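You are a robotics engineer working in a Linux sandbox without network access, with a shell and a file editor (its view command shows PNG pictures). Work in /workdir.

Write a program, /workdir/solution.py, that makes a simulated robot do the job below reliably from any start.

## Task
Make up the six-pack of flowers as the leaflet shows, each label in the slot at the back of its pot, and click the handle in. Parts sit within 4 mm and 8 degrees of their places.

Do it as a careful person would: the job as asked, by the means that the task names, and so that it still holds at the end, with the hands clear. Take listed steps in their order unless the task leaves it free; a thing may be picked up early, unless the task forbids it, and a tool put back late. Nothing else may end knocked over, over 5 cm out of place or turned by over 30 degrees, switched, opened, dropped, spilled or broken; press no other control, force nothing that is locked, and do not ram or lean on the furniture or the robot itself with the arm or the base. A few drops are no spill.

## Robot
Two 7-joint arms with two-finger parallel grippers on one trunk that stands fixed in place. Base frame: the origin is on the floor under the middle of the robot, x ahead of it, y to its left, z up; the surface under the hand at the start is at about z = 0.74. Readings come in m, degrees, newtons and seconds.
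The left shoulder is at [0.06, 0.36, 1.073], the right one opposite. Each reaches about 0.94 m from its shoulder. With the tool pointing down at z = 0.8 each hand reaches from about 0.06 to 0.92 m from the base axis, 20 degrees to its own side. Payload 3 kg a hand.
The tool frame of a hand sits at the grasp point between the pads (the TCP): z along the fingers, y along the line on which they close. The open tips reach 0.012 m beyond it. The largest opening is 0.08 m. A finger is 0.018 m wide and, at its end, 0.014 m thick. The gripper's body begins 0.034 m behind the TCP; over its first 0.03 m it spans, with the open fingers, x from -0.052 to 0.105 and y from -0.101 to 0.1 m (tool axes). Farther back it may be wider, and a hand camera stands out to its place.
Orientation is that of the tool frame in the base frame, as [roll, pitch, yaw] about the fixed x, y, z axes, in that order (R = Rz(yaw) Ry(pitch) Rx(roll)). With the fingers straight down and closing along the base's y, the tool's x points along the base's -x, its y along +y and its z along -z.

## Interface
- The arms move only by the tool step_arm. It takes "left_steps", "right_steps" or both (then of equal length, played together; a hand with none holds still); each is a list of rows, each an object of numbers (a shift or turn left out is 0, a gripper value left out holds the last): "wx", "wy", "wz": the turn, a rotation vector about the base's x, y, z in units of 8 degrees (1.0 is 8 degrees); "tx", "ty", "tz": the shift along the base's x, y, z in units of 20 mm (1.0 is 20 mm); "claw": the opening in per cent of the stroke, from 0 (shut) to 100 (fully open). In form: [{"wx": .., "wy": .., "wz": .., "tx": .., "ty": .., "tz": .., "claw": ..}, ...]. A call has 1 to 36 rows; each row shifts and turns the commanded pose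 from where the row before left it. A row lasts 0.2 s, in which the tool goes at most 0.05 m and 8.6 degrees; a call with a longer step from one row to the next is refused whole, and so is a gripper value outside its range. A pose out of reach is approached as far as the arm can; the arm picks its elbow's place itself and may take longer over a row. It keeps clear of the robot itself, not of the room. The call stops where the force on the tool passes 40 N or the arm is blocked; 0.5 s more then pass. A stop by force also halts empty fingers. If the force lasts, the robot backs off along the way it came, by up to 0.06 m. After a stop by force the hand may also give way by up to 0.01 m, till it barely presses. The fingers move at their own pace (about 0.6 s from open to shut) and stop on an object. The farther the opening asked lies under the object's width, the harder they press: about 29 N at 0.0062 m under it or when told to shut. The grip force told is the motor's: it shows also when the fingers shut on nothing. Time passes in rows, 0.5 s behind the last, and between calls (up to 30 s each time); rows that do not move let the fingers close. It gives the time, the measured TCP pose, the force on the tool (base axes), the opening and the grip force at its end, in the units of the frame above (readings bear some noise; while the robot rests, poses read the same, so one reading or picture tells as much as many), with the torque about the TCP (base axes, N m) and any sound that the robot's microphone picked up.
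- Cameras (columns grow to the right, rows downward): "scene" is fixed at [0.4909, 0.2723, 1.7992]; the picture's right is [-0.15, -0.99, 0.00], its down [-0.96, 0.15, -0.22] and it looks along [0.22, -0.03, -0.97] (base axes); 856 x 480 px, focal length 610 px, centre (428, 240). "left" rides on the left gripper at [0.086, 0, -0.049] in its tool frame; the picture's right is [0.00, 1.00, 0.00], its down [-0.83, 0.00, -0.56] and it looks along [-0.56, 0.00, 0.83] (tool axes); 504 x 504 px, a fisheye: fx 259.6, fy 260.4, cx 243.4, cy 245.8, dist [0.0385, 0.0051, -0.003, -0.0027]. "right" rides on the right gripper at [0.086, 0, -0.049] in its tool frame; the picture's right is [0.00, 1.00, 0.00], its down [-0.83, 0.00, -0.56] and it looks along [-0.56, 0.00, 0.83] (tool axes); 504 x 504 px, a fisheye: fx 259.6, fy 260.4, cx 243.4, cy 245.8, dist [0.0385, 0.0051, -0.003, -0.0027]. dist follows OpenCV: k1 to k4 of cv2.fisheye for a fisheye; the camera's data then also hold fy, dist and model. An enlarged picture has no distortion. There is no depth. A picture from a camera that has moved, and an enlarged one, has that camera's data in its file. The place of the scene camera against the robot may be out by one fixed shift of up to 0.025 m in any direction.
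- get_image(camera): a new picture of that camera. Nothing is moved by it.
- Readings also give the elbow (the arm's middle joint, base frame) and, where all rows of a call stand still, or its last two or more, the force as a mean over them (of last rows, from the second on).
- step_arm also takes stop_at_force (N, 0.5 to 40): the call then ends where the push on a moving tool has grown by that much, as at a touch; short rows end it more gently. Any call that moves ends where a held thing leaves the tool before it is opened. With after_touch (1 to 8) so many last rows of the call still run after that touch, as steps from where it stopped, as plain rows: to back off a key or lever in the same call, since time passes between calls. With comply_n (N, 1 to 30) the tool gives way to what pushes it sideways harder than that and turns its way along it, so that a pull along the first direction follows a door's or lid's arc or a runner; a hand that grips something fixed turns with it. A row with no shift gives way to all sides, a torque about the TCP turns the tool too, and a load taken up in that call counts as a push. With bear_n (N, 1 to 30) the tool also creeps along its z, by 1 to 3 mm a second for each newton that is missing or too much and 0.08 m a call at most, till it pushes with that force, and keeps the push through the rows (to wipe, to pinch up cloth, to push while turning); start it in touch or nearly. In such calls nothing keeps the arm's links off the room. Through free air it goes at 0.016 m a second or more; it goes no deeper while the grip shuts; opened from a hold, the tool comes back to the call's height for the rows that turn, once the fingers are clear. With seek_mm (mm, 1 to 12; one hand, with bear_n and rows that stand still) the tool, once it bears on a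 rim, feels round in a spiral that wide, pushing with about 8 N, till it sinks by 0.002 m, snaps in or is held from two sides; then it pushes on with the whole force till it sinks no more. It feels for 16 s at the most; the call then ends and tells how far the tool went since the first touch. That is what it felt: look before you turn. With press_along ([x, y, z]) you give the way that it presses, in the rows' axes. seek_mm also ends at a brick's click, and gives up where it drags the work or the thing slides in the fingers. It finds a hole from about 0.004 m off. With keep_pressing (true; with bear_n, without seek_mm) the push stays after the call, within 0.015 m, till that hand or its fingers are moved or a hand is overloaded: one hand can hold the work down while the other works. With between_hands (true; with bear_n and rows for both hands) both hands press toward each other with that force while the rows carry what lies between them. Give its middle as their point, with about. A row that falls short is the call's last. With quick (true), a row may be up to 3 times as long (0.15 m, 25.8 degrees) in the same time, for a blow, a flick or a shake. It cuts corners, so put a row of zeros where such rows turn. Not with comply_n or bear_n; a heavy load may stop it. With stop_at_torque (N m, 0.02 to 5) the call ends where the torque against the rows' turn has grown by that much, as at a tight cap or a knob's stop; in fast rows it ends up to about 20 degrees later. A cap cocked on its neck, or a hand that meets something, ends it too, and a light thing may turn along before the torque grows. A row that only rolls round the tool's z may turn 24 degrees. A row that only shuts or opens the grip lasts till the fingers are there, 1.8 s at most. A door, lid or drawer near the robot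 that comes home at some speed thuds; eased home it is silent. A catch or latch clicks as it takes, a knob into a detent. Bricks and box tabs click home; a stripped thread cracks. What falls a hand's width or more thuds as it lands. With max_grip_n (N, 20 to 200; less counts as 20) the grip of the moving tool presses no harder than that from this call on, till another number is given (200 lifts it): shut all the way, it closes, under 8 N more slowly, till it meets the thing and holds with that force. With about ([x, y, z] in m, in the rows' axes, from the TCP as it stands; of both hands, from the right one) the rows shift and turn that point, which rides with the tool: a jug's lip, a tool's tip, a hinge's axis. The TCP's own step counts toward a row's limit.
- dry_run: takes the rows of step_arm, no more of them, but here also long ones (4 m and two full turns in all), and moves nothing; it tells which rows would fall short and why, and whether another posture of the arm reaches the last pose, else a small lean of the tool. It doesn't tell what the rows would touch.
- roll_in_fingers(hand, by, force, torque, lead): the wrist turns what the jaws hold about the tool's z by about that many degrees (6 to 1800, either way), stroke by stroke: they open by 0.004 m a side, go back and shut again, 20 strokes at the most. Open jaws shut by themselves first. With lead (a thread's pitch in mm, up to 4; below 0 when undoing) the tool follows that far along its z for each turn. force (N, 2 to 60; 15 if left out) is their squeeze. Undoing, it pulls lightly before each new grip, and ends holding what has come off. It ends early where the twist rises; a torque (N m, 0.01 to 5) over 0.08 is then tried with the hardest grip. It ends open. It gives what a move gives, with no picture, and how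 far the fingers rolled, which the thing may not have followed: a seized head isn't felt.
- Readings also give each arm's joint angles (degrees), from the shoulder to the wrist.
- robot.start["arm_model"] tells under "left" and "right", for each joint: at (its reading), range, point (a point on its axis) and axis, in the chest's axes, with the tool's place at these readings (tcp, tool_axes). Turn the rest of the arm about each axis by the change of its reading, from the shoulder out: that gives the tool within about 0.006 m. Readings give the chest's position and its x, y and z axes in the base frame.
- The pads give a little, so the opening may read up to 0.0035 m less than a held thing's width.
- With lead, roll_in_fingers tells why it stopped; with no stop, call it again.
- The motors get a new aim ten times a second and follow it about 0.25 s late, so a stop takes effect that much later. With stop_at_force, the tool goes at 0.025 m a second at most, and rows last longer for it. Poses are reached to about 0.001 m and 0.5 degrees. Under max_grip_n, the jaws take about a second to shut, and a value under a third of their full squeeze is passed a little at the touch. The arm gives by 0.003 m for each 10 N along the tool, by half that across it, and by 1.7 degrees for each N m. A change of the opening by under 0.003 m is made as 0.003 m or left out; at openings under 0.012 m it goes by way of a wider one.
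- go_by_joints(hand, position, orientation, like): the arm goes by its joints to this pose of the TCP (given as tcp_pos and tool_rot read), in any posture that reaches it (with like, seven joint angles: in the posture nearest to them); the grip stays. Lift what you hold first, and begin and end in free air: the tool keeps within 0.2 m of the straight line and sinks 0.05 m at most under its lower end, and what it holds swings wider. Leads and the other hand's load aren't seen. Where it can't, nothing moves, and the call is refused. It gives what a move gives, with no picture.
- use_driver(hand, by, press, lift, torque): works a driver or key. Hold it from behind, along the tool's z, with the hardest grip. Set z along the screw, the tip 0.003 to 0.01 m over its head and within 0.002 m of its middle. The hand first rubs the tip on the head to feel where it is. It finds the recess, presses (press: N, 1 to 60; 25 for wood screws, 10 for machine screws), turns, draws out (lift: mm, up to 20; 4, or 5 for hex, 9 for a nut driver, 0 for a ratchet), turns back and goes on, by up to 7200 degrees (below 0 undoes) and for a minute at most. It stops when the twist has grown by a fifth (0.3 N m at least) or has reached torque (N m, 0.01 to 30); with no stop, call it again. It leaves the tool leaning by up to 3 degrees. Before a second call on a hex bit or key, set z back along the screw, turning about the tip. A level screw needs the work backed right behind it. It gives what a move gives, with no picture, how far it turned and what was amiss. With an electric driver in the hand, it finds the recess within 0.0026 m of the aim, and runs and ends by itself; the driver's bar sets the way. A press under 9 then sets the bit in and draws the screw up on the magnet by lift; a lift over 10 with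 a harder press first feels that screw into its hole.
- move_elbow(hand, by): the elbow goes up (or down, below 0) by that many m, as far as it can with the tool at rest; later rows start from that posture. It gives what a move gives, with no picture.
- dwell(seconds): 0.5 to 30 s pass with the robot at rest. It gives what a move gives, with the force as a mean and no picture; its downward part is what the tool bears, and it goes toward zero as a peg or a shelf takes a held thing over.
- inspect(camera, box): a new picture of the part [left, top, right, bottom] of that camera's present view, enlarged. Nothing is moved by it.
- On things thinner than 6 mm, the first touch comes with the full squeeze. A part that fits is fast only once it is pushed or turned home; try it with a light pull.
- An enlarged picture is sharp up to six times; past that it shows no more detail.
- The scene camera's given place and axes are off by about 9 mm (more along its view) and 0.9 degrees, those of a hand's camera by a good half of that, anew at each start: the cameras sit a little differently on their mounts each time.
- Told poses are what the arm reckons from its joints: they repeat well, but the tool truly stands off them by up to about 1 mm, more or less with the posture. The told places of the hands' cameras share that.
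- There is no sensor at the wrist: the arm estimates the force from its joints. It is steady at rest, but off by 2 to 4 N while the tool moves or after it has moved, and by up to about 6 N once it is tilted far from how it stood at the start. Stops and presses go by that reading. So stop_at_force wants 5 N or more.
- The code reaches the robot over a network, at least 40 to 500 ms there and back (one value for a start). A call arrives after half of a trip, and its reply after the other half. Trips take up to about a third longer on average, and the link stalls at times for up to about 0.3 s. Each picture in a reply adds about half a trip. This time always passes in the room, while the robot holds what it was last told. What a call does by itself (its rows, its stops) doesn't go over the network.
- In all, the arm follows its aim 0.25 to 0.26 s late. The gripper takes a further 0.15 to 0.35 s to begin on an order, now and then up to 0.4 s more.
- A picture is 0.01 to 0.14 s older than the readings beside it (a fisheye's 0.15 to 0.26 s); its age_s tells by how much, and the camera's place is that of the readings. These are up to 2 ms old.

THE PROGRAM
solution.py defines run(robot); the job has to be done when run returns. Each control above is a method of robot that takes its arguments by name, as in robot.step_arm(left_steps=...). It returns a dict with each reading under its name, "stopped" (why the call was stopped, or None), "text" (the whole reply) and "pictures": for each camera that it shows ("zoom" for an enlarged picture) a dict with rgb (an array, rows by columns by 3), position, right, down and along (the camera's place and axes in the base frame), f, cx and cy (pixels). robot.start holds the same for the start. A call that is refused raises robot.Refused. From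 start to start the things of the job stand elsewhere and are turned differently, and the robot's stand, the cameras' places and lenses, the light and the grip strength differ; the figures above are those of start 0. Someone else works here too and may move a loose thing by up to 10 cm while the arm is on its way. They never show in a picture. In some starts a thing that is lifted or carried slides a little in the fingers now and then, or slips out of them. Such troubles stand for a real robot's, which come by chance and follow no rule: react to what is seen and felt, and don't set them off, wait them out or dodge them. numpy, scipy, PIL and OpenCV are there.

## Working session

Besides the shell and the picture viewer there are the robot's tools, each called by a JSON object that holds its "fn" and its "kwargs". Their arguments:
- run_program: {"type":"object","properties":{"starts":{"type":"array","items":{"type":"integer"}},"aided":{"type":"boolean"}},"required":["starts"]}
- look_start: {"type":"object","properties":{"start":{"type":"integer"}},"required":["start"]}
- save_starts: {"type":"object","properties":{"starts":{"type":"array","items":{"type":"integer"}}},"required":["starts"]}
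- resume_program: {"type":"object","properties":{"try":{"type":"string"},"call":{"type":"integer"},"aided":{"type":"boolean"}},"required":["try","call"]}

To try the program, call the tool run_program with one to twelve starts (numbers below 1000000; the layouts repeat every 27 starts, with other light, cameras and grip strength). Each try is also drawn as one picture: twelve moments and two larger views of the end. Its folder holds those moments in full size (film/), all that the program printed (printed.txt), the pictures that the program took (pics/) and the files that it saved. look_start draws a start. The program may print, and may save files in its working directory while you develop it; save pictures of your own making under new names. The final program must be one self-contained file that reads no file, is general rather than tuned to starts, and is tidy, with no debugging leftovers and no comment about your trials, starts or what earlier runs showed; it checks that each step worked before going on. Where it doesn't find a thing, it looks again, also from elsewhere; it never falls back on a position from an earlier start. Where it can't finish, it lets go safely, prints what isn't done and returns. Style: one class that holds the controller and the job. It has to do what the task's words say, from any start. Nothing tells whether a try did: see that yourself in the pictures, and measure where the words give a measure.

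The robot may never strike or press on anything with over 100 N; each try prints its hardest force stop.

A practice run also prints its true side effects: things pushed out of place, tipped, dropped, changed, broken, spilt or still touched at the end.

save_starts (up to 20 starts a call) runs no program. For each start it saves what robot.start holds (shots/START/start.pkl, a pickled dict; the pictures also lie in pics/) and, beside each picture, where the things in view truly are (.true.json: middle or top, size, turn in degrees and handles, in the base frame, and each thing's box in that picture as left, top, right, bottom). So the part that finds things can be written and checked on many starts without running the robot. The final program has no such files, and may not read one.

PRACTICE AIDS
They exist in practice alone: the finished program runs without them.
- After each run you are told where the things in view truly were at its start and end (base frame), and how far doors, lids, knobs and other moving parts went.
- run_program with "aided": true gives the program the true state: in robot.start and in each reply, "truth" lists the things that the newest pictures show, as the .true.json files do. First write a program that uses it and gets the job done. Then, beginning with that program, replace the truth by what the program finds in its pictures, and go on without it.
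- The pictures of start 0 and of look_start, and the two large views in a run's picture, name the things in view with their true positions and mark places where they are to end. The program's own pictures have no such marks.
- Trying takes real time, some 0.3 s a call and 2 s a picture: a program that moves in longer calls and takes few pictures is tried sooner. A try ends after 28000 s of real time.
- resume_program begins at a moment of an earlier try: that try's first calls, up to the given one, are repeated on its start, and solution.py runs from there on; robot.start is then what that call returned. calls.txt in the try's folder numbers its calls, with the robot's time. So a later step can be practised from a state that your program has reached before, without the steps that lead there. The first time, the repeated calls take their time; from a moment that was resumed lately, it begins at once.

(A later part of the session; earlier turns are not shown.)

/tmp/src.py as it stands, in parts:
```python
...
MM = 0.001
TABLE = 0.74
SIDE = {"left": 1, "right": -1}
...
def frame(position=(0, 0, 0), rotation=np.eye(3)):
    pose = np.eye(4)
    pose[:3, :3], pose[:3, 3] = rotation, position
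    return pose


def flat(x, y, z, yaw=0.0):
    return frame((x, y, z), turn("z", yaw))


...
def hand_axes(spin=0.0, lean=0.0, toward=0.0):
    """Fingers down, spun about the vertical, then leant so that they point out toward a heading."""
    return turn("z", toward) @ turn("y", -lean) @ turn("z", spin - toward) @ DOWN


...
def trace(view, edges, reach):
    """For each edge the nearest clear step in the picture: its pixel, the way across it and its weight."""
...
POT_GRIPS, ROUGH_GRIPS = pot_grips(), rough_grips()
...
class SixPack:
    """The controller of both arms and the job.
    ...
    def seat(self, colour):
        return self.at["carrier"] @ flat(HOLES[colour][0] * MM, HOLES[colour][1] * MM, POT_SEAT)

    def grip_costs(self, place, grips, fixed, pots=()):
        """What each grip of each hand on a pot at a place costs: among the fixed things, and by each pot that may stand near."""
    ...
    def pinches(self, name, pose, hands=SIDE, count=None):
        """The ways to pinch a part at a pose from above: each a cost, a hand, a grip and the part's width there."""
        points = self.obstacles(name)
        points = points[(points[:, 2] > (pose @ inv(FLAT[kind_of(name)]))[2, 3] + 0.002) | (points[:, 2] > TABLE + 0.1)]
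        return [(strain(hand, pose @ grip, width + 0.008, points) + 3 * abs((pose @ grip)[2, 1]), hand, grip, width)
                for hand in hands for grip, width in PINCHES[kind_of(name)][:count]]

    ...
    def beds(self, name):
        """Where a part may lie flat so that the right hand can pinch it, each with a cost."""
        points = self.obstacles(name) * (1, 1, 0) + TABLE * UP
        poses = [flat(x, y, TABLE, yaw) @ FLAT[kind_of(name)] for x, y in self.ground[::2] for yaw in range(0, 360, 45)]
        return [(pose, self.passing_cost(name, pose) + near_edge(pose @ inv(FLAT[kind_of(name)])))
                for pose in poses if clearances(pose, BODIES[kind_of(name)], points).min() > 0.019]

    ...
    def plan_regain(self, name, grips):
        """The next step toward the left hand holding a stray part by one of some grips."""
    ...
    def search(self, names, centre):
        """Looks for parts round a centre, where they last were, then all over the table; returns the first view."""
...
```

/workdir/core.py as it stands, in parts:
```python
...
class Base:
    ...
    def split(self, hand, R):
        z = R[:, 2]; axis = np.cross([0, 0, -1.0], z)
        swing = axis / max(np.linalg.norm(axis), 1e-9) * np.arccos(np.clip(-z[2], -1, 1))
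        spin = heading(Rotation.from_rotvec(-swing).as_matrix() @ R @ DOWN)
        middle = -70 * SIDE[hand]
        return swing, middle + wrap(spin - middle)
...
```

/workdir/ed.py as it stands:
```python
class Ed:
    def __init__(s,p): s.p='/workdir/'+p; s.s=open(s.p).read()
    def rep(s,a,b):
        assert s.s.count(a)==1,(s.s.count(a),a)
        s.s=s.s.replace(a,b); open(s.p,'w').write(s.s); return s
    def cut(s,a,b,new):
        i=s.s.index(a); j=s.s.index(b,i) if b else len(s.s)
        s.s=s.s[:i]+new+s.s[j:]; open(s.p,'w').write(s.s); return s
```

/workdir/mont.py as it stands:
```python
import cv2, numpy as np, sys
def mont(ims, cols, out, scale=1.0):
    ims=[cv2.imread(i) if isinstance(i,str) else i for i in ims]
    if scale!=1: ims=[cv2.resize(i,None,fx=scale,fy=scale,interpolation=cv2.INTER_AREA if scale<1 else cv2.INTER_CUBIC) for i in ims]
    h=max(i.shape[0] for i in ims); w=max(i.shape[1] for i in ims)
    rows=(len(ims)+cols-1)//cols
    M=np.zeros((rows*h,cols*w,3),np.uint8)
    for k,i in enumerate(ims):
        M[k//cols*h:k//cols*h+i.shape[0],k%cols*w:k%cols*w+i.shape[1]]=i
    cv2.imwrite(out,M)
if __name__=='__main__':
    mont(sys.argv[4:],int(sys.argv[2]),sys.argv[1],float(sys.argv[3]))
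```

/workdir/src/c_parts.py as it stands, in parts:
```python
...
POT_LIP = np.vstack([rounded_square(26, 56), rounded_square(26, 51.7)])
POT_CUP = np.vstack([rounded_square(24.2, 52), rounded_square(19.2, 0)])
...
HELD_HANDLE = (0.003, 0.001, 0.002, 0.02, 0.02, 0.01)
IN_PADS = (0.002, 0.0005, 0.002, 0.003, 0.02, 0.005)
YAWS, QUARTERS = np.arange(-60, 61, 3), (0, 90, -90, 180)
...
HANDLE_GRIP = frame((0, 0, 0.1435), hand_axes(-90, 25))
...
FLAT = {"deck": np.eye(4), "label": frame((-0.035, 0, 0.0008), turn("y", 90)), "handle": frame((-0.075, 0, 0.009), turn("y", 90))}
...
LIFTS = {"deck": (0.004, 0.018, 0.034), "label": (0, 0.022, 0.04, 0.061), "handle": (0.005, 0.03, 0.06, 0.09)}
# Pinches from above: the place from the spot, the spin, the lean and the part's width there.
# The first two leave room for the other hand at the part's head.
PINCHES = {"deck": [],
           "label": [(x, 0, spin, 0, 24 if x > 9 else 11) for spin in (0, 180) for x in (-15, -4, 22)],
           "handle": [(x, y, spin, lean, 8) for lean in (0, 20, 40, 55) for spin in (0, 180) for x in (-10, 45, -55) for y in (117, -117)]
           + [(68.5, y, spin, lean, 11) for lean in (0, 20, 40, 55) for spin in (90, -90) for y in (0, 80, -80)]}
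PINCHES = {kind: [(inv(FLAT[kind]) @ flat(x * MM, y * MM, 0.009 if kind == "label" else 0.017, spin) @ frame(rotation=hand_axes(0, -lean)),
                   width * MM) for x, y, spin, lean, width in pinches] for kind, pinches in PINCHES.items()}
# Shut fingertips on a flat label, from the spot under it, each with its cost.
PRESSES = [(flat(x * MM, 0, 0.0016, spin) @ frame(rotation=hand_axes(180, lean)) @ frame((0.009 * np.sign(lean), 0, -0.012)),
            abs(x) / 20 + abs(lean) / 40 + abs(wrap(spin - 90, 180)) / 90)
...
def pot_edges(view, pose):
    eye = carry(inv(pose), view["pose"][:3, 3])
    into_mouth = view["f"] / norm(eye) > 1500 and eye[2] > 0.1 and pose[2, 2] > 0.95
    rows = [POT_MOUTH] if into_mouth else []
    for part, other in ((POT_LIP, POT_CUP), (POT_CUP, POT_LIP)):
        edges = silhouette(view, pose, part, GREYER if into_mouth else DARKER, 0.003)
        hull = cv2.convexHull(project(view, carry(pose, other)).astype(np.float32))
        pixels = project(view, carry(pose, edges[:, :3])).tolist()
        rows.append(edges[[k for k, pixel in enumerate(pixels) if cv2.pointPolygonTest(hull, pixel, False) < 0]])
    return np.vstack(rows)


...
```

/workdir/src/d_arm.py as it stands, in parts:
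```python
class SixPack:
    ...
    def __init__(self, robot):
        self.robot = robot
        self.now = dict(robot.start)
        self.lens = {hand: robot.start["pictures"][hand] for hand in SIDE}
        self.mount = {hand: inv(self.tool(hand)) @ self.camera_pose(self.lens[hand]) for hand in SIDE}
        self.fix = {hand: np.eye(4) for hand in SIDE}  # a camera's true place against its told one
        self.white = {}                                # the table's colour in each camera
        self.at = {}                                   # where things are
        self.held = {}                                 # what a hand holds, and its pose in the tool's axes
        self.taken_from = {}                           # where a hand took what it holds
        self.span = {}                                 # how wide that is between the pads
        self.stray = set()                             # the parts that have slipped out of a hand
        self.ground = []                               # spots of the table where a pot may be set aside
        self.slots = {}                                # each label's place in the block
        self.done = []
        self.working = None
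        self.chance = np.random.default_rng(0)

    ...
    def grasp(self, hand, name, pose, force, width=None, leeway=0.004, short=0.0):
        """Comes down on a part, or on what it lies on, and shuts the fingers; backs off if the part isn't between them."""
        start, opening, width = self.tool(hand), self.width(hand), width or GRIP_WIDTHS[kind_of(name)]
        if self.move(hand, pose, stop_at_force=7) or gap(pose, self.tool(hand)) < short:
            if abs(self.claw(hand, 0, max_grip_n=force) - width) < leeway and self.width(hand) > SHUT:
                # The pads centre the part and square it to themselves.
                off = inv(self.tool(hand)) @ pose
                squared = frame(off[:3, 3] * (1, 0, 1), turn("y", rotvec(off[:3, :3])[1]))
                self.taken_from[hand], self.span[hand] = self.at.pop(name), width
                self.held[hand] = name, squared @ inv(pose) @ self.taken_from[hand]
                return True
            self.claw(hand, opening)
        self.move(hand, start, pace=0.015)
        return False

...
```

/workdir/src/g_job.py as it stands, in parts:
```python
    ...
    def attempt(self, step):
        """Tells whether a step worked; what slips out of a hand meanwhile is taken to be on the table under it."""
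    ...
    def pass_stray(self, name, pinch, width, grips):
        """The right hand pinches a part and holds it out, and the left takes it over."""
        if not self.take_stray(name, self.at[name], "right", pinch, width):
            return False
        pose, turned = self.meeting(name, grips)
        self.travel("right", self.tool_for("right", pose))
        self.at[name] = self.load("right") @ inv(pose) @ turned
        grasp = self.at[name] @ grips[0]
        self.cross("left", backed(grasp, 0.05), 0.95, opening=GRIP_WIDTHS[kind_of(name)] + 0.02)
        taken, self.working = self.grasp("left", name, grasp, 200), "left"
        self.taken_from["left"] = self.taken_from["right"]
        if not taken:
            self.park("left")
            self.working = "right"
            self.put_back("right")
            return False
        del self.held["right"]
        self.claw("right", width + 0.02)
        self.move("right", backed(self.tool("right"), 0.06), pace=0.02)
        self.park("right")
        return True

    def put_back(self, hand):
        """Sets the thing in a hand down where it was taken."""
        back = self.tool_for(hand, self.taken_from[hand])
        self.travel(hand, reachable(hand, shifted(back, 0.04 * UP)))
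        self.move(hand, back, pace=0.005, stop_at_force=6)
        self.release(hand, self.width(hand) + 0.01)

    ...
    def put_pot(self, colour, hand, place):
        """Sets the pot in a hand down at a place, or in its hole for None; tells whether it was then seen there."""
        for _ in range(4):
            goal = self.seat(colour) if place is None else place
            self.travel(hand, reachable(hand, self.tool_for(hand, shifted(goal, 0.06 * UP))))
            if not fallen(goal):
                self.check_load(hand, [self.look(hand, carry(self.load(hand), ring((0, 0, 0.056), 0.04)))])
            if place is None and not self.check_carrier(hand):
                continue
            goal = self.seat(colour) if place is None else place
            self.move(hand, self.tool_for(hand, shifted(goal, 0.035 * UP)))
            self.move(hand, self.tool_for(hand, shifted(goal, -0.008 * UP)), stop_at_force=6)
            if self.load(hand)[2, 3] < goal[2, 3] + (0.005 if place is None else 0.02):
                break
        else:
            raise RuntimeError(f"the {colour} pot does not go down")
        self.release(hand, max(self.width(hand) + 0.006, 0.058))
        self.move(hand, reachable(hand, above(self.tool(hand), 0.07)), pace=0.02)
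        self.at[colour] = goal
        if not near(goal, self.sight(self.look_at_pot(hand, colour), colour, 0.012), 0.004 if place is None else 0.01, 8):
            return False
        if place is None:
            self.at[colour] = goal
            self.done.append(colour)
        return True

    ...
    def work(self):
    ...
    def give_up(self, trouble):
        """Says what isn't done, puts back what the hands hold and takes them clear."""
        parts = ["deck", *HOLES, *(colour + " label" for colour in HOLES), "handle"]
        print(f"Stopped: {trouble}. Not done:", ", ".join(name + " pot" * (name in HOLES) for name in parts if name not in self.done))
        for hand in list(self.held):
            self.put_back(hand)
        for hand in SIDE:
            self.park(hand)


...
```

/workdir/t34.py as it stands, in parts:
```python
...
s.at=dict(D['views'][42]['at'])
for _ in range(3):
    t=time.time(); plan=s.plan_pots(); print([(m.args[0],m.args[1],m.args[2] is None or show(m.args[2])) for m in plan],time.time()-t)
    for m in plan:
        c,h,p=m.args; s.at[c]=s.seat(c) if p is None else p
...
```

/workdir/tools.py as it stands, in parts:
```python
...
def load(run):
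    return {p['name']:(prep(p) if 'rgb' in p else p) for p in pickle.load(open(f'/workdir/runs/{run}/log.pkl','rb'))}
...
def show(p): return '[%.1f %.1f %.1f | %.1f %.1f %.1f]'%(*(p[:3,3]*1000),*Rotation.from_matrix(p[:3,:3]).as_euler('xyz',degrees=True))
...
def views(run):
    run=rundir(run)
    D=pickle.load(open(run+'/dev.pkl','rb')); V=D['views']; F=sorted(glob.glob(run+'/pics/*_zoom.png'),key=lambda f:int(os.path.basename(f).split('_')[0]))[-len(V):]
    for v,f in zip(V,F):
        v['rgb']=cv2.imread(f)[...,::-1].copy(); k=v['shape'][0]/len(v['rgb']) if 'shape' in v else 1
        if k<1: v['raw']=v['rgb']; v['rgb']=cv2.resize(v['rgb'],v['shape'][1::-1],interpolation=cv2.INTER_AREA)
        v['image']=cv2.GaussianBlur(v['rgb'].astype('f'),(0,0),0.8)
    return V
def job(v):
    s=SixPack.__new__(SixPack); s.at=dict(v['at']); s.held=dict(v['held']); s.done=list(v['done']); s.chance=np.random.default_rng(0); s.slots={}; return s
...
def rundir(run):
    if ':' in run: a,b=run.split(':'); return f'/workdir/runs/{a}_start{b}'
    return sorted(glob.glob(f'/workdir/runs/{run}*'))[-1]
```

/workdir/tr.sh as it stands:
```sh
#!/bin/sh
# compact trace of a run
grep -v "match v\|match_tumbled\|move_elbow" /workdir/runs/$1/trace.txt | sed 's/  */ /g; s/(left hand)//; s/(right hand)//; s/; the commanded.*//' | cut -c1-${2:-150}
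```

```bash
cd /workdir && python3 - <<'E'
from ed import Ed
Ed('src/c_parts.py').rep("IN_PADS = (0.002, 0.0005, 0.002, 0.003, 0.02, 0.005)","IN_PADS = (0.002, 0.0005, 0.002, 0.003, 0.05, 0.005)").rep('''    for part, other in ((POT_LIP, POT_CUP), (POT_CUP, POT_LIP)):
''','''    # An edge of the cup that runs close beside the lip would be mistaken for the lip's.
    for part, other, margin in ((POT_LIP, POT_CUP, 0), (POT_CUP, POT_LIP, 8 * into_mouth)):
''').rep("cv2.pointPolygonTest(hull, pixel, False) < 0]","cv2.pointPolygonTest(hull, pixel, True) < -margin]")
Ed('src/g_job.py').rep('''        for _ in range(4):
            goal = self.seat(colour) if place is None else place
''','''        for _ in range(3):
            goal = self.seat(colour) if place is None else place
''').rep('''            raise RuntimeError(f"the {colour} pot does not go down")
''','''            self.put_back(hand)
            return False
''')
E
cat > t45.py <<'E'
from tools import *
ims=[]
for st in (90,91):
    V=views(f'045:{st}'); S=pickle.load(open(rundir(f'045:{st}')+'/dev.pkl','rb'))['state']
    s=job(V[-1]); s.ground=S['ground']; s.at=dict(S['at']); p=s.at['handle']
    P=sorted(s.pinches('handle',p),key=lambda w:w[0])[:8]; print([(round(w[0],1),w[1]) for w in P])
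    B=s.beds('handle'); print(len(s.ground),np.min(s.ground,0),np.max(s.ground,0),[(show(b@inv(FLAT['handle'])),round(c,1)) for b,c in B])
    ims.append(cv2.imread(sorted(glob.glob(f'runs/045_start{st}/pics/*scene*.png'))[-1]))
mont(ims,2,'v/a.png',.7)
E
python3 t45.py 2>&1 | grep -v Warn
```

```text
[(np.float64(inf), 'left'), (np.float64(inf), 'left'), (np.float64(inf), 'left'), (np.float64(inf), 'left'), (np.float64(inf), 'left'), (np.float64(inf), 'left'), (np.float64(inf), 'left'), (np.float64(inf), 'left')]
150 [ 0.613 -0.256] [0.853 0.464] [('[853.1 -256.2 740.0 | 0.0 0.0 0.0]', np.float64(0.0)), ('[853.1 -256.2 740.0 | 0.0 0.0 45.0]', np.float64(0.0)), ('[853.1 -256.2 740.0 | 0.0 0.0 90.0]', np.float64(0.0)), ('[853.1 -256.2 740.0 | 0.0 0.0 135.0]', np.float64(0.0)), ('[853.1 -256.2 740.0 | 0.0 0.0 180.0]', np.float64(inf)), ('[853.1 -256.2 740.0 | 0.0 0.0 -135.0]', np.float64(0.0)), ('[853.1 -256.2 740.0 | 0.0 0.0 -90.0]', np.float64(inf)), ('[853.1 -256.2 740.0 | 0.0 0.0 -45.0]', np.float64(0.0)), ('[853.1 -136.2 740.0 | 0.0 0.0 0.0]', np.float64(0.0)), ('[853.1 -136.2 740.0 | 0.0 0.0 45.0]', np.float64(0.0)), ('[853.1 -136.2 740.0 | 0.0 0.0 90.0]', np.float64(0.0)), ('[853.1 -136.2 740.0 | 0.0 0.0 135.0]', np.float64(0.0)), ('[853.1 -136.2 740.0 | 0.0 0.0 180.0]', np.float64(inf)), ('[853.1 -136.2 740.0 | 0.0 0.0 -135.0]', np.float64(0.0)), ('[853.1 -136.2 740.0 | 0.0 0.0 -90.0]', np.float64(inf)), ('[853.1 -136.2 740.0 | 0.0 0.0 -45.0]', np.float64(0.0)), ('[853.1 -56.2 740.0 | 0.0 0.0 0.0]', np.float64(inf)), ('[853.1 -56.2 740.0 | 0.0 0.0 45.0]', np.float64(inf)), ('[853.1 -56.2 740.0 | 0.0 0.0 90.0]', np.float64(0.0)), ('[853.1 -56.2 740.0 | 0.0 0.0 135.0]', np.float64(0.0)), ('[853.1 -56.2 740.0 | 0.0 0.0 180.0]', np.float64(inf)), ('[853.1 -56.2 740.0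 | 0.0 0.0 -135.0]', np.float64(inf)), ('[853.1 -56.2 740.0 | 0.0 0.0 -90.0]', np.float64(inf)), ('[853.1 -56.2 740.0 | 0.0 0.0 -45.0]', np.float64(0.0)), ('[853.1 23.8 740.0 | 0.0 0.0 -45.0]', np.float64(0.0)), ('[853.1 103.8 740.0 | 0.0 0.0 -45.0]', np.float64(inf)), ('[823.1 -256.2 740.0 | 0.0 0.0 0.0]', np.float64(0.0)), ('[823.1 -256.2 740.0 | 0.0 0.0 45.0]', np.float64(0.0)), ('[823.1 -256.2 740.0 | 0.0 0.0 90.0]', np.float64(0.0)), ('[823.1 -256.2 740.0 | 0.0 0.0 135.0]', np.float64(0.0)), ('[823.1 -256.2 740.0 | 0.0 0.0 180.0]', np.float64(0.0)), ('[823.1 -256.2 740.0 | 0.0 0.0 -135.0]', np.float64(0.0)), ('[823.1 -256.2 740.0 | 0.0 0.0 -90.0]', np.float64(inf)), ('[823.1 -256.2 740.0 | 0.0 0.0 -45.0]', np.float64(0.0)), ('[823.1 -176.2 740.0 | 0.0 0.0 0.0]', np.float64(0.0)), ('[823.1 -176.2 740.0 | 0.0 0.0 45.0]', np.float64(0.0)), ('[823.1 -176.2 740.0 | 0.0 0.0 90.0]', np.float64(0.0)), ('[823.1 -176.2 740.0 | 0.0 0.0 135.0]', np.float64(0.0)), ('[823.1 -176.2 740.0 | 0.0 0.0 180.0]', np.float64(0.0)), ('[823.1 -176.2 740.0 | 0.0 0.0 -135.0]', np.float64(0.0)), ('[823.1 -176.2 740.0 | 0.0 0.0 -90.0]', np.float64(inf)), ('[823.1 -176.2 740.0 | 0.0 0.0 -45.0]', np.float64(0.0)), ('[823.1 -96.2 740.0 | 0.0 0.0 0.0]', np.float64(0.0)), ('[823.1 -96.2 740.0 | 0.0 0.0 135.0]', np.float64(0.0)), ('[823.1 -96.2 740.0 | 0.0 0.0 180.0]', np.float64(0.0)), ('[823.1 -96.2 740.0 | 0.0 0.0 -45.0]', np.float64(0.0)), ('[793.1 -256.2 740.0 | 0.0 0.0 0.0]', np.float64(0.0)), ('[793.1 -256.2 740.0 | 0.0 0.0 45.0]', np.float64(0.0)), ('[793.1 -256.2 740.0 | 0.0 0.0 90.0]', np.float64(0.0)), ('[793.1 -256.2 740.0 | 0.0 0.0 135.0]', np.float64(0.0)), ('[793.1 -256.2 740.0 | 0.0 0.0 180.0]', np.float64(0.0)), ('[793.1 -256.2 740.0 | 0.0 0.0 -135.0]', np.float64(0.0)), ('[793.1 -256.2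 740.0 | 0.0 0.0 -90.0]', np.float64(inf)), ('[793.1 -256.2 740.0 | 0.0 0.0 -45.0]', np.float64(0.0)), ('[793.1 -176.2 740.0 | 0.0 0.0 0.0]', np.float64(0.0)), ('[793.1 -176.2 740.0 | 0.0 0.0 135.0]', np.float64(0.0)), ('[793.1 -176.2 740.0 | 0.0 0.0 180.0]', np.float64(0.0)), ('[793.1 -176.2 740.0 | 0.0 0.0 -45.0]', np.float64(0.0)), ('[793.1 -96.2 740.0 | 0.0 0.0 0.0]', np.float64(0.0)), ('[793.1 -96.2 740.0 | 0.0 0.0 180.0]', np.float64(0.0)), ('[763.1 -256.2 740.0 | 0.0 0.0 0.0]', np.float64(0.0)), ('[763.1 -256.2 740.0 | 0.0 0.0 135.0]', np.float64(0.0)), ('[763.1 -256.2 740.0 | 0.0 0.0 180.0]', np.float64(0.0)), ('[763.1 -256.2 740.0 | 0.0 0.0 -45.0]', np.float64(0.0)), ('[763.1 -56.2 740.0 | 0.0 0.0 0.0]', np.float64(0.0)), ('[763.1 103.8 740.0 | 0.0 0.0 -90.0]', np.float64(inf)), ('[733.1 -256.2 740.0 | 0.0 0.0 135.0]', np.float64(0.0)), ('[733.1 -256.2 740.0 | 0.0 0.0 -45.0]', np.float64(0.0)), ('[703.1 -256.2 740.0 | 0.0 0.0 135.0]', np.float64(0.0)), ('[703.1 -256.2 740.0 | 0.0 0.0 -45.0]', np.float64(0.0)), ('[673.1 -216.2 740.0 | 0.0 0.0 -45.0]', np.float64(0.1)), ('[673.1 -16.2 740.0 | 0.0 0.0 45.0]', np.float64(0.1)), ('[673.1 -16.2 740.0 | 0.0 0.0 90.0]', np.float64(0.1)), ('[613.1 183.8 740.0 | 0.0 0.0 180.0]', np.float64(0.6))]
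[(np.float64(inf), 'left'), (np.float64(inf), 'left'), (np.float64(inf), 'left'), (np.float64(inf), 'left'), (np.float64(inf), 'left'), (np.float64(inf), 'left'), (np.float64(inf), 'left'), (np.float64(inf), 'left')]
148 [ 0.596 -0.271] [0.866 0.449] [('[865.8 -271.3 740.0 | 0.0 0.0 0.0]', np.float64(inf)), ('[865.8 -271.3 740.0 | 0.0 0.0 45.0]', np.float64(0.0)), ('[865.8 -271.3 740.0 | 0.0 0.0 90.0]', np.float64(0.0)), ('[865.8 -271.3 740.0 | 0.0 0.0 135.0]', np.float64(0.0)), ('[865.8 -271.3 740.0 | 0.0 0.0 180.0]', np.float64(inf)), ('[865.8 -271.3 740.0 | 0.0 0.0 -135.0]', np.float64(0.0)), ('[865.8 -271.3 740.0 | 0.0 0.0 -90.0]', np.float64(0.0)), ('[865.8 -271.3 740.0 | 0.0 0.0 -45.0]', np.float64(0.0)), ('[865.8 -191.3 740.0 | 0.0 0.0 0.0]', np.float64(inf)), ('[865.8 -191.3 740.0 | 0.0 0.0 45.0]', np.float64(0.0)), ('[865.8 -191.3 740.0 | 0.0 0.0 90.0]', np.float64(0.0)), ('[865.8 -191.3 740.0 | 0.0 0.0 135.0]', np.float64(0.0)), ('[865.8 -191.3 740.0 | 0.0 0.0 180.0]', np.float64(inf)), ('[865.8 -191.3 740.0 | 0.0 0.0 -135.0]', np.float64(0.0)), ('[865.8 -191.3 740.0 | 0.0 0.0 -90.0]', np.float64(inf)), ('[865.8 -191.3 740.0 | 0.0 0.0 -45.0]', np.float64(0.0)), ('[865.8 -111.3 740.0 | 0.0 0.0 0.0]', np.float64(inf)), ('[865.8 -111.3 740.0 | 0.0 0.0 45.0]', np.float64(0.0)), ('[865.8 -111.3 740.0 | 0.0 0.0 90.0]', np.float64(0.0)), ('[865.8 -111.3 740.0 | 0.0 0.0 135.0]', np.float64(0.0)), ('[865.8 -111.3 740.0 | 0.0 0.0 180.0]', np.float64(inf)), ('[865.8 -111.3 740.0 | 0.0 0.0 -135.0]', np.float64(inf)), ('[865.8 -111.3 740.0 | 0.0 0.0 -90.0]', np.float64(inf)), ('[865.8 -111.3 740.0 | 0.0 0.0 -45.0]', np.float64(0.0)), ('[865.8 -31.3 740.0 | 0.0 0.0 90.0]', np.float64(0.0)), ('[865.8 -31.3 740.0 | 0.0 0.0 135.0]', np.float64(0.0)), ('[865.8 -31.3 740.0 | 0.0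 0.0 -90.0]', np.float64(inf)), ('[865.8 -31.3 740.0 | 0.0 0.0 -45.0]', np.float64(0.0)), ('[865.8 48.7 740.0 | 0.0 0.0 -45.0]', np.float64(0.0)), ('[835.8 -271.3 740.0 | 0.0 0.0 0.0]', np.float64(0.0)), ('[835.8 -271.3 740.0 | 0.0 0.0 45.0]', np.float64(0.0)), ('[835.8 -271.3 740.0 | 0.0 0.0 90.0]', np.float64(0.0)), ('[835.8 -271.3 740.0 | 0.0 0.0 135.0]', np.float64(0.0)), ('[835.8 -271.3 740.0 | 0.0 0.0 180.0]', np.float64(0.0)), ('[835.8 -271.3 740.0 | 0.0 0.0 -135.0]', np.float64(0.0)), ('[835.8 -271.3 740.0 | 0.0 0.0 -90.0]', np.float64(0.0)), ('[835.8 -271.3 740.0 | 0.0 0.0 -45.0]', np.float64(0.0)), ('[835.8 -191.3 740.0 | 0.0 0.0 0.0]', np.float64(0.0)), ('[835.8 -191.3 740.0 | 0.0 0.0 45.0]', np.float64(0.0)), ('[835.8 -191.3 740.0 | 0.0 0.0 90.0]', np.float64(0.0)), ('[835.8 -191.3 740.0 | 0.0 0.0 135.0]', np.float64(0.0)), ('[835.8 -191.3 740.0 | 0.0 0.0 180.0]', np.float64(0.0)), ('[835.8 -191.3 740.0 | 0.0 0.0 -135.0]', np.float64(0.0)), ('[835.8 -191.3 740.0 | 0.0 0.0 -90.0]', np.float64(inf)), ('[835.8 -191.3 740.0 | 0.0 0.0 -45.0]', np.float64(0.0)), ('[835.8 -111.3 740.0 | 0.0 0.0 0.0]', np.float64(0.0)), ('[835.8 -111.3 740.0 | 0.0 0.0 45.0]', np.float64(0.0)), ('[835.8 -111.3 740.0 | 0.0 0.0 90.0]', np.float64(0.0)), ('[835.8 -111.3 740.0 | 0.0 0.0 135.0]', np.float64(0.0)), ('[835.8 -111.3 740.0 | 0.0 0.0 180.0]', np.float64(inf)), ('[835.8 -111.3 740.0 | 0.0 0.0 -135.0]', np.float64(0.0)), ('[835.8 -111.3 740.0 | 0.0 0.0 -90.0]', np.float64(inf)), ('[835.8 -111.3 740.0 | 0.0 0.0 -45.0]', np.float64(0.0)), ('[835.8 -31.3 740.0 | 0.0 0.0 90.0]', np.float64(0.0)), ('[835.8 -31.3 740.0 | 0.0 0.0 135.0]', np.float64(0.0)), ('[835.8 -31.3 740.0 | 0.0 0.0 -90.0]', np.float64(inf)), ('[835.8 -31.3 740.0 | 0.0 0.0 -45.0]', np.float64(0.0)), ('[835.8 48.7 740.0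 | 0.0 0.0 -45.0]', np.float64(0.0)), ('[805.8 -271.3 740.0 | 0.0 0.0 0.0]', np.float64(0.0)), ('[805.8 -271.3 740.0 | 0.0 0.0 45.0]', np.float64(0.0)), ('[805.8 -271.3 740.0 | 0.0 0.0 90.0]', np.float64(0.0)), ('[805.8 -271.3 740.0 | 0.0 0.0 135.0]', np.float64(0.0)), ('[805.8 -271.3 740.0 | 0.0 0.0 180.0]', np.float64(0.0)), ('[805.8 -271.3 740.0 | 0.0 0.0 -135.0]', np.float64(0.0)), ('[805.8 -271.3 740.0 | 0.0 0.0 -90.0]', np.float64(0.0)), ('[805.8 -271.3 740.0 | 0.0 0.0 -45.0]', np.float64(0.0)), ('[805.8 -191.3 740.0 | 0.0 0.0 0.0]', np.float64(0.0)), ('[805.8 -191.3 740.0 | 0.0 0.0 135.0]', np.float64(0.0)), ('[805.8 -191.3 740.0 | 0.0 0.0 180.0]', np.float64(0.0)), ('[805.8 -191.3 740.0 | 0.0 0.0 -45.0]', np.float64(0.0)), ('[805.8 -111.3 740.0 | 0.0 0.0 0.0]', np.float64(0.0)), ('[805.8 -111.3 740.0 | 0.0 0.0 180.0]', np.float64(0.0)), ('[775.8 -231.3 740.0 | 0.0 0.0 0.0]', np.float64(0.0)), ('[775.8 -231.3 740.0 | 0.0 0.0 135.0]', np.float64(0.0)), ('[775.8 -231.3 740.0 | 0.0 0.0 180.0]', np.float64(0.0)), ('[775.8 -231.3 740.0 | 0.0 0.0 -45.0]', np.float64(0.0)), ('[775.8 -151.3 740.0 | 0.0 0.0 0.0]', np.float64(0.0)), ('[775.8 -151.3 740.0 | 0.0 0.0 180.0]', np.float64(0.0)), ('[775.8 -151.3 740.0 | 0.0 0.0 -45.0]', np.float64(0.0)), ('[775.8 -71.3 740.0 | 0.0 0.0 0.0]', np.float64(0.0)), ('[775.8 -71.3 740.0 | 0.0 0.0 180.0]', np.float64(0.0)), ('[745.8 -191.3 740.0 | 0.0 0.0 -45.0]', np.float64(0.0)), ('[715.8 -151.3 740.0 | 0.0 0.0 -45.0]', np.float64(0.0)), ('[715.8 -71.3 740.0 | 0.0 0.0 0.0]', np.float64(0.0)), ('[685.8 -271.3 740.0 | 0.0 0.0 90.0]', np.float64(0.0)), ('[685.8 -271.3 740.0 | 0.0 0.0 135.0]', np.float64(0.0)), ('[685.8 -271.3 740.0 | 0.0 0.0 -90.0]', np.float64(0.0)), ('[685.8 -271.3 740.0 | 0.0 0.0 -45.0]', np.float64(0.0)), ('[655.8 -151.3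 740.0 | 0.0 0.0 -90.0]', np.float64(inf)), ('[655.8 -151.3 740.0 | 0.0 0.0 -45.0]', np.float64(0.3)), ('[655.8 -71.3 740.0 | 0.0 0.0 0.0]', np.float64(1.8)), ('[625.8 -151.3 740.0 | 0.0 0.0 -90.0]', np.float64(inf))]
```

```bash
cd /workdir && cat > t45.py <<'E'
from tools import *
for st in (90,91):
    D=pickle.load(open(rundir(f'045:{st}')+'/dev.pkl','rb')); S=D['state']
    s=job(D['views'][-1]); s.ground=S['ground']; s.at=dict(S['at']); p=s.at['handle']; print(show(p@inv(FLAT['handle'])))
E
python3 t45.py 2>&1 | grep -v Warn; grep "match_tumbled" runs/045_start9[01]/trace.txt | cut -c1-150
```

```text
[845.1 499.1 757.2 | -0.0 14.3 -14.0]
[848.6 463.2 753.0 | -0.1 11.1 -19.4]
runs/045_start90/trace.txt:318   match_tumbled handle 0.5 -> [776.5 516.2 784.1|179.5 75.9 165.5]
runs/045_start90/trace.txt:324   match_tumbled handle 0.5 -> [776.7 516.2 784.5|-179.9 75.7 166.1]
runs/045_start91/trace.txt: 40   match_tumbled deck 0.55 -> [648.3 515.8 756.3|-0.2 0.1 3.0]
runs/045_start91/trace.txt: 46   match_tumbled deck 0.55 -> [648.2 516.0 756.3|-0.1 -0.2 3.0]
runs/045_start91/trace.txt:338   match_tumbled handle 0.5 -> [781.4 486.6 776.7|-178.9 78.8 161.7]
runs/045_start91/trace.txt:344   match_tumbled handle 0.5 -> [780.8 487.1 776.3|-179.5 78.9 161.1]
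```

```bash
cd /workdir && python3 - <<'E'
from ed import Ed
Ed('src/c_parts.py').cut('# Pinches from above','# Shut fingertips on a flat','''# Pinches from above: the place from the spot, the spin, the lean and the part's width there.
# The first two leave room for the other hand at the part's head.
LEANS = (0, 20, 40, 55, -20, -35)
PINCHES = {"deck": [],
           "label": [(x, 0, spin, 0, 24 if x > 9 else 11) for spin, x in product((0, 180), (-15, -4, 22))],
           "handle": [(x, y, spin, lean, 8) for lean, spin, x, y in product(LEANS, (0, 180), (-10, 45, -55), (117, -117))]
           + [(68.5, y, spin, lean, 11) for lean, spin, y in product(LEANS, (90, -90), (0, 80, -80))]}
PINCHES = {kind: [(inv(FLAT[kind]) @ flat(x * MM, y * MM, 0.009 if kind == "label" else 0.017, spin) @ frame(rotation=hand_axes(0, -lean)),
                   width * MM) for x, y, spin, lean, width in pinches] for kind, pinches in PINCHES.items()}
''')
E
cat >> t45.py <<'E'
    print([round(float(w[0]),1) for w in sorted(s.pinches('handle',p),key=lambda w:w[0])[:8]])
    r=s.plan_regain('handle',[HANDLE_GRIP]); print(r.func.__name__,[show(a) if isinstance(a,np.ndarray) else '' for a in r.args])
E
python3 t45.py 2>&1 | grep -v Warn; ./tr.sh 045_start91 150 | awk '$1>=28 && $1<=62'
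```

```text
[845.1 499.1 757.2 | -0.0 14.3 -14.0]
[0.1, 0.2, 0.2, inf, inf, inf, inf, inf]
lay_stray ['', '', '[-8.0 117.0 20.0 | 0.0 70.0 0.0]', '', '[620.1 -69.3 749.0 | -45.0 90.0 0.0]']
[848.6 463.2 753.0 | -0.1 11.1 -19.4]
[0.2, 1.1, 2.0, inf, inf, inf, inf, inf]
lay_stray ['', '', '[-8.0 117.0 20.0 | 0.0 70.0 0.0]', '', '[662.7 -98.2 749.0 | 45.0 90.0 0.0]']
 32 claw left 0 -> 0.0243
 33 TEXT heard: thud
 33 TEXT stopped in row 7 : the held thing left the tool
 33 SLIP [662.7 467.1 860.0|179.7 -18.1 90.6] 0
 34 claw left 0.07 -> 0.0695
 34 > lay_deck
 34 > find_stray deck
 40 spot_stray deck 0.19 -> [648.3 515.8 756.3|-0.2 0.1 3.0]
 47 plan_regain deck -> (deck [648.2 516.0 756.3|-0.1 -0.2 3.0] left [0.0 3.0 6.0|180.0 -18.0 90.0])
 47 > take_stray deck [648.2 516.0 756.3|-0.1 -0.2 3.0] left
 50 claw left 0 -> 0.0243
 51 < take_stray True
 53 HELD deck true-believed(tool) [ 0.3 -0.1 0.1] tilt 0 believed 0.2 w 0.0243
 54 > line_up 0.01
 55 HELD deck true-believed(tool) [-0.1 0.1 0.4] tilt 0 believed 0.0 w 0.0243
 57 HELD deck true-believed(tool) [-0.1 0.5 -0.7] tilt 0 believed 0.1 w 0.0243
 59 HELD deck true-believed(tool) [0.6 0.3 0.3] tilt 0 believed 0.1 w 0.0243
 59 < line_up [739.8 208.8 769.0|0.0 0.0 -11.1]
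 61 HELD deck true-believed(tool) [-0.3 0. -0.1] tilt 0 believed 0.1 w 0.0243
 62 claw left 0.04 -> 0.0395
```

```bash
cd /workdir && cat runs/*/trace.txt | grep -o "heard:.*" | sort | uniq -c; for d in runs/03[2-6]* runs/04[2-5]*; do grep -A3 "move left STOP.*w 0.017" $d/trace.txt | awk 'NR==1{a=$1} /snap/{printf "%d ", $1-a}'; done; echo; grep -h "TRUE" runs/0[34]*/trace.txt | grep -v "flower\|label \|handle \|pot deck" | sed 's/  */ /g' | cut -c1-120 | head
```

```text
     30 heard: snap
     35 heard: thud
      2 heard: thud, thud
2 2 2 2 2 2 2 2 2 2 2 1 1 2 2 2 1 1 2 1 1 
```

```bash
cd /workdir && python3 - <<'E'
import glob,re
seen=set()
for d in sorted(glob.glob('runs/0[2-4]*_start*')):
    try: L=open(d+'/trace.txt').read().split('\n')
    except: continue
    taken=set(); slip=False
    for l in L:
        m=re.search(r'> put_pot (\w+)',l)
        if m: taken.add(m[1])
        slip|='SLIP' in l or 'DROP' in l
        m=re.search(r'TRUE (\w+) flower (\[.*?\]) (\S+) tilt (\S+) was (\[.*\])',l)
        if m and m[1] not in taken and not slip and (d.split('start')[1],m[2]) not in seen:
            seen.add((d.split('start')[1],m[2])); print(d[5:],l.split()[0],m[1],m[5][:15],'->',m[2][:15],m[4])
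E
```

```text
023_start67 129 white [0.867, -0.153, -> [0.935, -0.201, 0
023_start68 74 pink [0.842, -0.001, -> [0.907, 0.001,  0
032_start74 94 pink [0.852, 0.017,  -> [0.898, 0.053,  0
032_start74 97 pink [0.898, 0.053,  -> [0.907, 0.061,  0
032_start76 60 purple [0.749, -0.007, -> [0.737, 0.046,  0
034_start3 47 pink [0.846, 0.021,  -> [0.816, 0.027,  0
035_start73 57 yellow [0.734, -0.201, -> [0.756, -0.297, 0
036_start83 75 orange [0.757, -0.073, -> [0.753, -0.163, 0
036_start87 90 orange [0.754, -0.09,  -> [0.798, -0.126, 0
```

```bash
cd /workdir && cat > t46.py <<'E'
from tools import *
s=SixPack.__new__(SixPack)
for y in (-0.35,-0.3,-0.2,-0.1,0,0.1):
    row=[]
    for yaw in (-30,0,30):
        row.append([max([x for x in np.arange(.85,1.08,.005) if np.isfinite(s.grip_costs(flat(x,y,TABLE,yaw),G,np.array([[0,0,0.]]))[0].min())]) for G in (POT_GRIPS,ROUGH_GRIPS)])
    print(y,np.round(row,3).tolist())
E
python3 t46.py
```

```text
-0.35 [[0.975, 0.98], [0.985, 0.98], [0.975, 0.98]]
-0.3 [[0.97, 0.98], [0.98, 0.98], [0.975, 0.98]]
-0.2 [[0.95, 0.97], [0.97, 0.97], [0.965, 0.97]]
-0.1 [[0.91, 0.945], [0.945, 0.945], [0.945, 0.945]]
0 [[0.91, 0.91], [0.905, 0.91], [0.91, 0.91]]
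0.1 [[0.945, 0.945], [0.945, 0.945], [0.91, 0.945]]
```

```bash
cd /workdir && cp -r src src_old6 && python3 - <<'E'
from ed import Ed
Ed('src/d_arm.py').rep('''        self.span = {} ''','''        self.origin = {}                               # where each part was first taken
        self.span = {} ''').rep('''                self.held[hand] = name, squared''','''                self.origin.setdefault(name, self.taken_from[hand])
                self.held[hand] = name, squared''')
Ed('src/g_job.py').rep('''        self.taken_from["left"] = self.taken_from["right"]
''','''        self.taken_from["left"] = self.origin[name]
''').cut('''        for hand in list(self.held):
            self.put_back(hand)''',None,'''        for step in [partial(self.put_back, hand) for hand in self.held] + [partial(self.park, hand) for hand in SIDE]:
            with suppress(self.robot.Refused):
                self.attempt(step)


def run(robot):
    job = SixPack(robot)
    try:
        job.work()
    except Exception as trouble:  # whatever it is, the hands are to end empty and clear
        job.give_up(trouble)
''')
E
cat src/*.py | awk '{l=length($0)} l>120{a++} l>130{b++} l>140{c++} END{print a,b,c}'; python3 -m pyflakes --version; python3 -m black --version; python3 -m pycodestyle --version
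```

```text
65 26 5
python3.13: No module named pyflakes
python3.13: No module named black
python3.13: No module named pycodestyle
```

```bash
cd /workdir && awk 'length($0)>120{printf "%s:%d:%s\n", substr(FILENAME,5,1), FNR, $0}' src/*.py
```

```text
b:24:    return np.c_[carry(pose, edges[:, :3]), edges[:, 3:6] @ pose[:3, :3].T, edges[:, 6:9] @ pose[:3, :3].T, edges[:, 9:]]
c:37:SLOT_EDGES = np.vstack([outline(oblong(3.4, 8.5), 0, LIGHTER, 1.5, 0.15), outline(oblong(1.3, 6.1), 0, DARKER, 1.5, 0.2)])
c:83:    "handle": boxes([(-9, 9), (-121, 121), (138, 149)], [(-9, 9), (113, 121), (0, 138)], [(-9, 9), (-121, -113), (0, 138)]),
c:114:                         + [ring((BLOOM[0], 0, z * MM), radius * MM) for radius, z in ((14, 72), (14, 86), (8, 93), (8, 102))])
c:217:    return tightness(clearances(pose, hand_body(opening), points).min() - 0.001) + brushing(cdist(wrist_balls(hand, pose), points).min())
c:243:    for roll, spin, lean, ahead, height in product(ROLLS, (0, 180), (30, 45, 55, 65, 80, 95, 110, 130, 155), (4, 12, 20, 26), (53, 36, 20)):
c:246:        grips.append((pose, cost + 3 * tightness(clearances(pose, palm, SKINS["pot"]).min() - 0.004) if cost < 6 else np.inf))
c:260:FLAT = {"deck": np.eye(4), "label": frame((-0.035, 0, 0.0008), turn("y", 90)), "handle": frame((-0.075, 0, 0.009), turn("y", 90))}
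c:268:           "handle": [(x, y, spin, lean, 8) for lean, spin, x, y in product(LEANS, (0, 180), (-10, 45, -55), (117, -117))]
c:270:PINCHES = {kind: [(inv(FLAT[kind]) @ flat(x * MM, y * MM, 0.009 if kind == "label" else 0.017, spin) @ frame(rotation=hand_axes(0, -lean)),
c:273:PRESSES = [(flat(x * MM, 0, 0.0016, spin) @ frame(rotation=hand_axes(180, lean)) @ frame((0.009 * np.sign(lean), 0, -0.012)),
c:374:    return next((colour for colour in colours if colour in HUES), "white" if "white" in colours and from_above else None)
c:397:    """How black, and where, the blackest pot-sized patch is that no pot or hand explains, at a height and behind a front."""
c:404:        black = shown & ~explained & (green < 0.42) & (abs(red - blue) < 0.08) & (abs(green - blue) < 0.07) & (grid[..., 0] > front)
d:45:        steps = [np.r_[(b[:3, 3] - a[:3, 3]) / 0.02, rotvec(b[:3, :3] @ a[:3, :3].T) / 8] for a, b in zip(path, path[1:])]
d:51:            if "left the tool" in str(self.now["stopped"]) or self.width(hand) < max(0.65 * self.span[hand] - 0.002, SHUT):
d:73:            up, over, down = ([reachable(hand, pose) for pose in between(hand, a, b, 0.03)] for a, b in zip(corners, corners[1:]))
d:74:            if all((clearances(pose @ offset, body, points) > 0.015).all() for pose in up[-1:] + over for offset, body in bodies):
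d:87:                self.now.update(self.robot.go_by_joints(hand=hand, position=pose[:3, 3].tolist(), orientation=orientation.tolist(),
d:103:        """Comes down on a part, or on what it lies on, and shuts the fingers; backs off if the part isn't between them."""
e:11:        """What each grip of each hand on a pot at a place costs: among the fixed things, and by each pot that may stand near."""
e:13:        distances, blooms = np.array([gap(place, pot) for pot in pots]), np.reshape([carry(pot, BLOOM) for pot in pots], (-1, 3))
e:24:                crowding[close, :, g] = tightness(clearances(grasp, hand_boxes, points).reshape(len(close), -1).min(1))[:, None]
e:73:            while (left := [k for k in range(len(HOLES)) if state[k] != k]) and total + len(left) < min(best[0], PLAN_LIMIT):
e:86:                moves.append(partial(self.move_pot, list(HOLES)[k], list(SIDE)[costs.argmin()], None if place == k else places[place]))
e:95:        """The cheapest way for a hand to take a pot to one of some places (None for its hole), each with a cost of its own.
e:105:                                      self.grip_costs(self.seat(colour), holds, self.obstacles(colour, *set(self.done) - {"deck"})))[0][h]
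e:116:        return [(spot, near_edge(spot) + 3 * gap(spot, self.at["carrier"])) for spot in self.free_spots() if self.roomy(colour, spot)]
e:121:        return [(cost, partial(self.move_pot, colour, hand, place)) for hand, cost, place, _, _ in ways if np.isfinite(cost)]
e:130:                    clearances(shifted(pot, far * way), BODIES["pot"][:1], fixed).min() for far in (0.03, 0.06)) < 0.002:
e:133:            for hand, spin, lean, (along, lift) in product(SIDE, range(0, 360, 30), (0, 20, 40), ((30, 10), (30, 20), (50, 22), (50, 30))):
e:148:        """A step, as a plan, that stands a fallen pot up, or lays or pushes it to a better place, or takes a neighbour away."""
e:152:            beds = [(spot @ flat(0, 0, 0, yaw) @ LYING, spot, cost) for spot, cost in spots[::2] for yaw in (180, 120, -120)]
e:153:            ways += self.carries(colour, [(bed, 3 + cost + sum(self.grip_costs(end, SQUARE_GRIPS, fixed)[0] for end in (bed, spot)).min())
e:165:        ways = [way for colour in loose if self.grip_costs(self.at[colour], FRONT_GRIPS, self.obstacles(colour))[0].min() > 4
e:194:        presses = [(hand, press, cost + strain(hand, spot @ press, 0, points)) for hand in SIDE for press, cost in PRESSES]
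e:197:            path = [shifted(spot @ flat(0, 0, 0, yaw * share ** 2), far * share * way) for share in (0.25, 0.5, 0.75, 1)]
e:199:            if cdist([end[:2, 3]], self.ground).min() < 0.03 and (later := self.passing_cost(name, end @ FLAT["label"])) < 3:
e:214:                ways.append((strain("left", turned @ grip, GRIP_WIDTHS[kind] + 0.012, points), partial(self.take_stray, name, turned, "left", grip)))
e:215:        ways += [(cost + 2, partial(self.pass_stray, name, grip, width, grips)) for cost, _, grip, width in self.pinches(name, pose, ["right"], 2)]
e:229:        """Where the right hand holds its load out to the left one: the part's pose, that pose as the left has it, and the grip."""
e:233:            holding = strain("right", self.tool_for("right", pose), 0.03, points) + 20 * near_edge(pose @ inv(FLAT[kind_of(name)]))
e:237:                    cost = holding + strain("left", turned @ grips[0], 0.04, points) + abs(yaw - 90) / 60 + reach + (turned @ grips[0])[2, 2]
f:30:                "centre": scale * np.array([picture["cx"], picture["cy"]]) - 0.5, "white": self.white[hand], "bodies": bodies}
f:43:        own = {"carrier": ["deck"] * ("deck" in self.done), "deck": ["carrier", "empty deck"], "handle": ["handle stand"],
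f:44:               "block": ["block labels"] + [colour + " label" for colour in self.slots], "slot": [name.split()[0]], "label": [name.split()[0]]}.get(kind_of(name), []) + [name]
f:57:        """The fits of a part to some views from some first guesses, the best first; slack is about a pivot on the part."""
f:79:            return known if near(known, self.match([view], name, guesses, LEVEL, inv(known) @ frame(known[:3, 3])), 0.007, 9) else None
f:123:            best = [(pose, share * in_sight(pose)) for pose, share in self.fits(views, name, guesses, TUMBLED, pivot, reaches)[:60]]
f:150:                   for guess in scan(view, flat_outline(name), centre + lift * UP, radius, yaws, 0.002 if kind == "label" else 0.004, 4)]
f:152:            slots = [self.at["block"] @ slot for slot in BLOCK_SLOTS] + [self.at[name.split()[0]] @ SLOT @ flat(0, 0, -SLOT_DEPTH)]
f:154:            guesses += [slot @ frame((0, 0, z), turn("x", lean)) for slot, z, lean in product(slots, (0, 0.008), (-22, 0, 22))]
f:222:            if (clearances(pose, BODIES["pot"][:1] * 0.7, carrier) > 0).all() or min(gap(pose, self.seat(hole)) for hole in HOLES) < 0.008:
f:237:            view["bodies"].update({name: (self.at[name], BODIES[kind_of(name)]) for name in names if name not in missing})
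f:257:            views.append(self.view_from(hand, np.r_[centre[:2], TABLE], 0.65 * distance, distance, spin * SIDE[hand], lean))
g:41:        self.ground = [(x, y) for x in np.arange(back, hull[:, 0, 0].min() + 0.025, -0.03) for y in centre[1] + np.arange(-0.2, 0.53, 0.04)
g:42:                       if cv2.pointPolygonTest(hull, (x, y), True) > 0.02 or any(bare(view, (x, y, TABLE)) for view in views)]
g:48:        large = [frame((x * MM, 0, z * MM), turn("y", swing)) for swing in range(-15, 16, 3) for x in (0, -4, 4) for z in (0, 5)]
g:86:        """Takes a step toward holding a stray part in the left hand by one of some grips; tells whether it is now held."""
g:95:        if not self.grasp(hand, name, grasp, 20 if width and kind_of(name) == "label" else 200, width, 0.004, 0.011 if name == "deck" else 0.005):
g:194:        return self.look(hand, ring(carry(self.at[colour], (0, 0, 0.042)), 0.06), 1.3 if fallen(self.at[colour]) else 2.5)
g:258:        if not near(goal, self.sight(self.look_at_pot(hand, colour), colour, 0.012), 0.004 if place is None else 0.01, 8):
g:303:            self.slots.update({colour: slot for slot in BLOCK_SLOTS if (colour := commonest_colour(view, carry(block @ slot, HEAD_FACE)))})
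g:414:        self.cross("right", self.stance("right", carry(self.at["carrier"], (0, -0.07, 0.08)), 0.34, hand_axes(facing, 22, facing)), 0.95)
g:444:        print(f"Stopped: {trouble}. Not done:", ", ".join(name + " pot" * (name in HOLES) for name in parts if name not in self.done))
```

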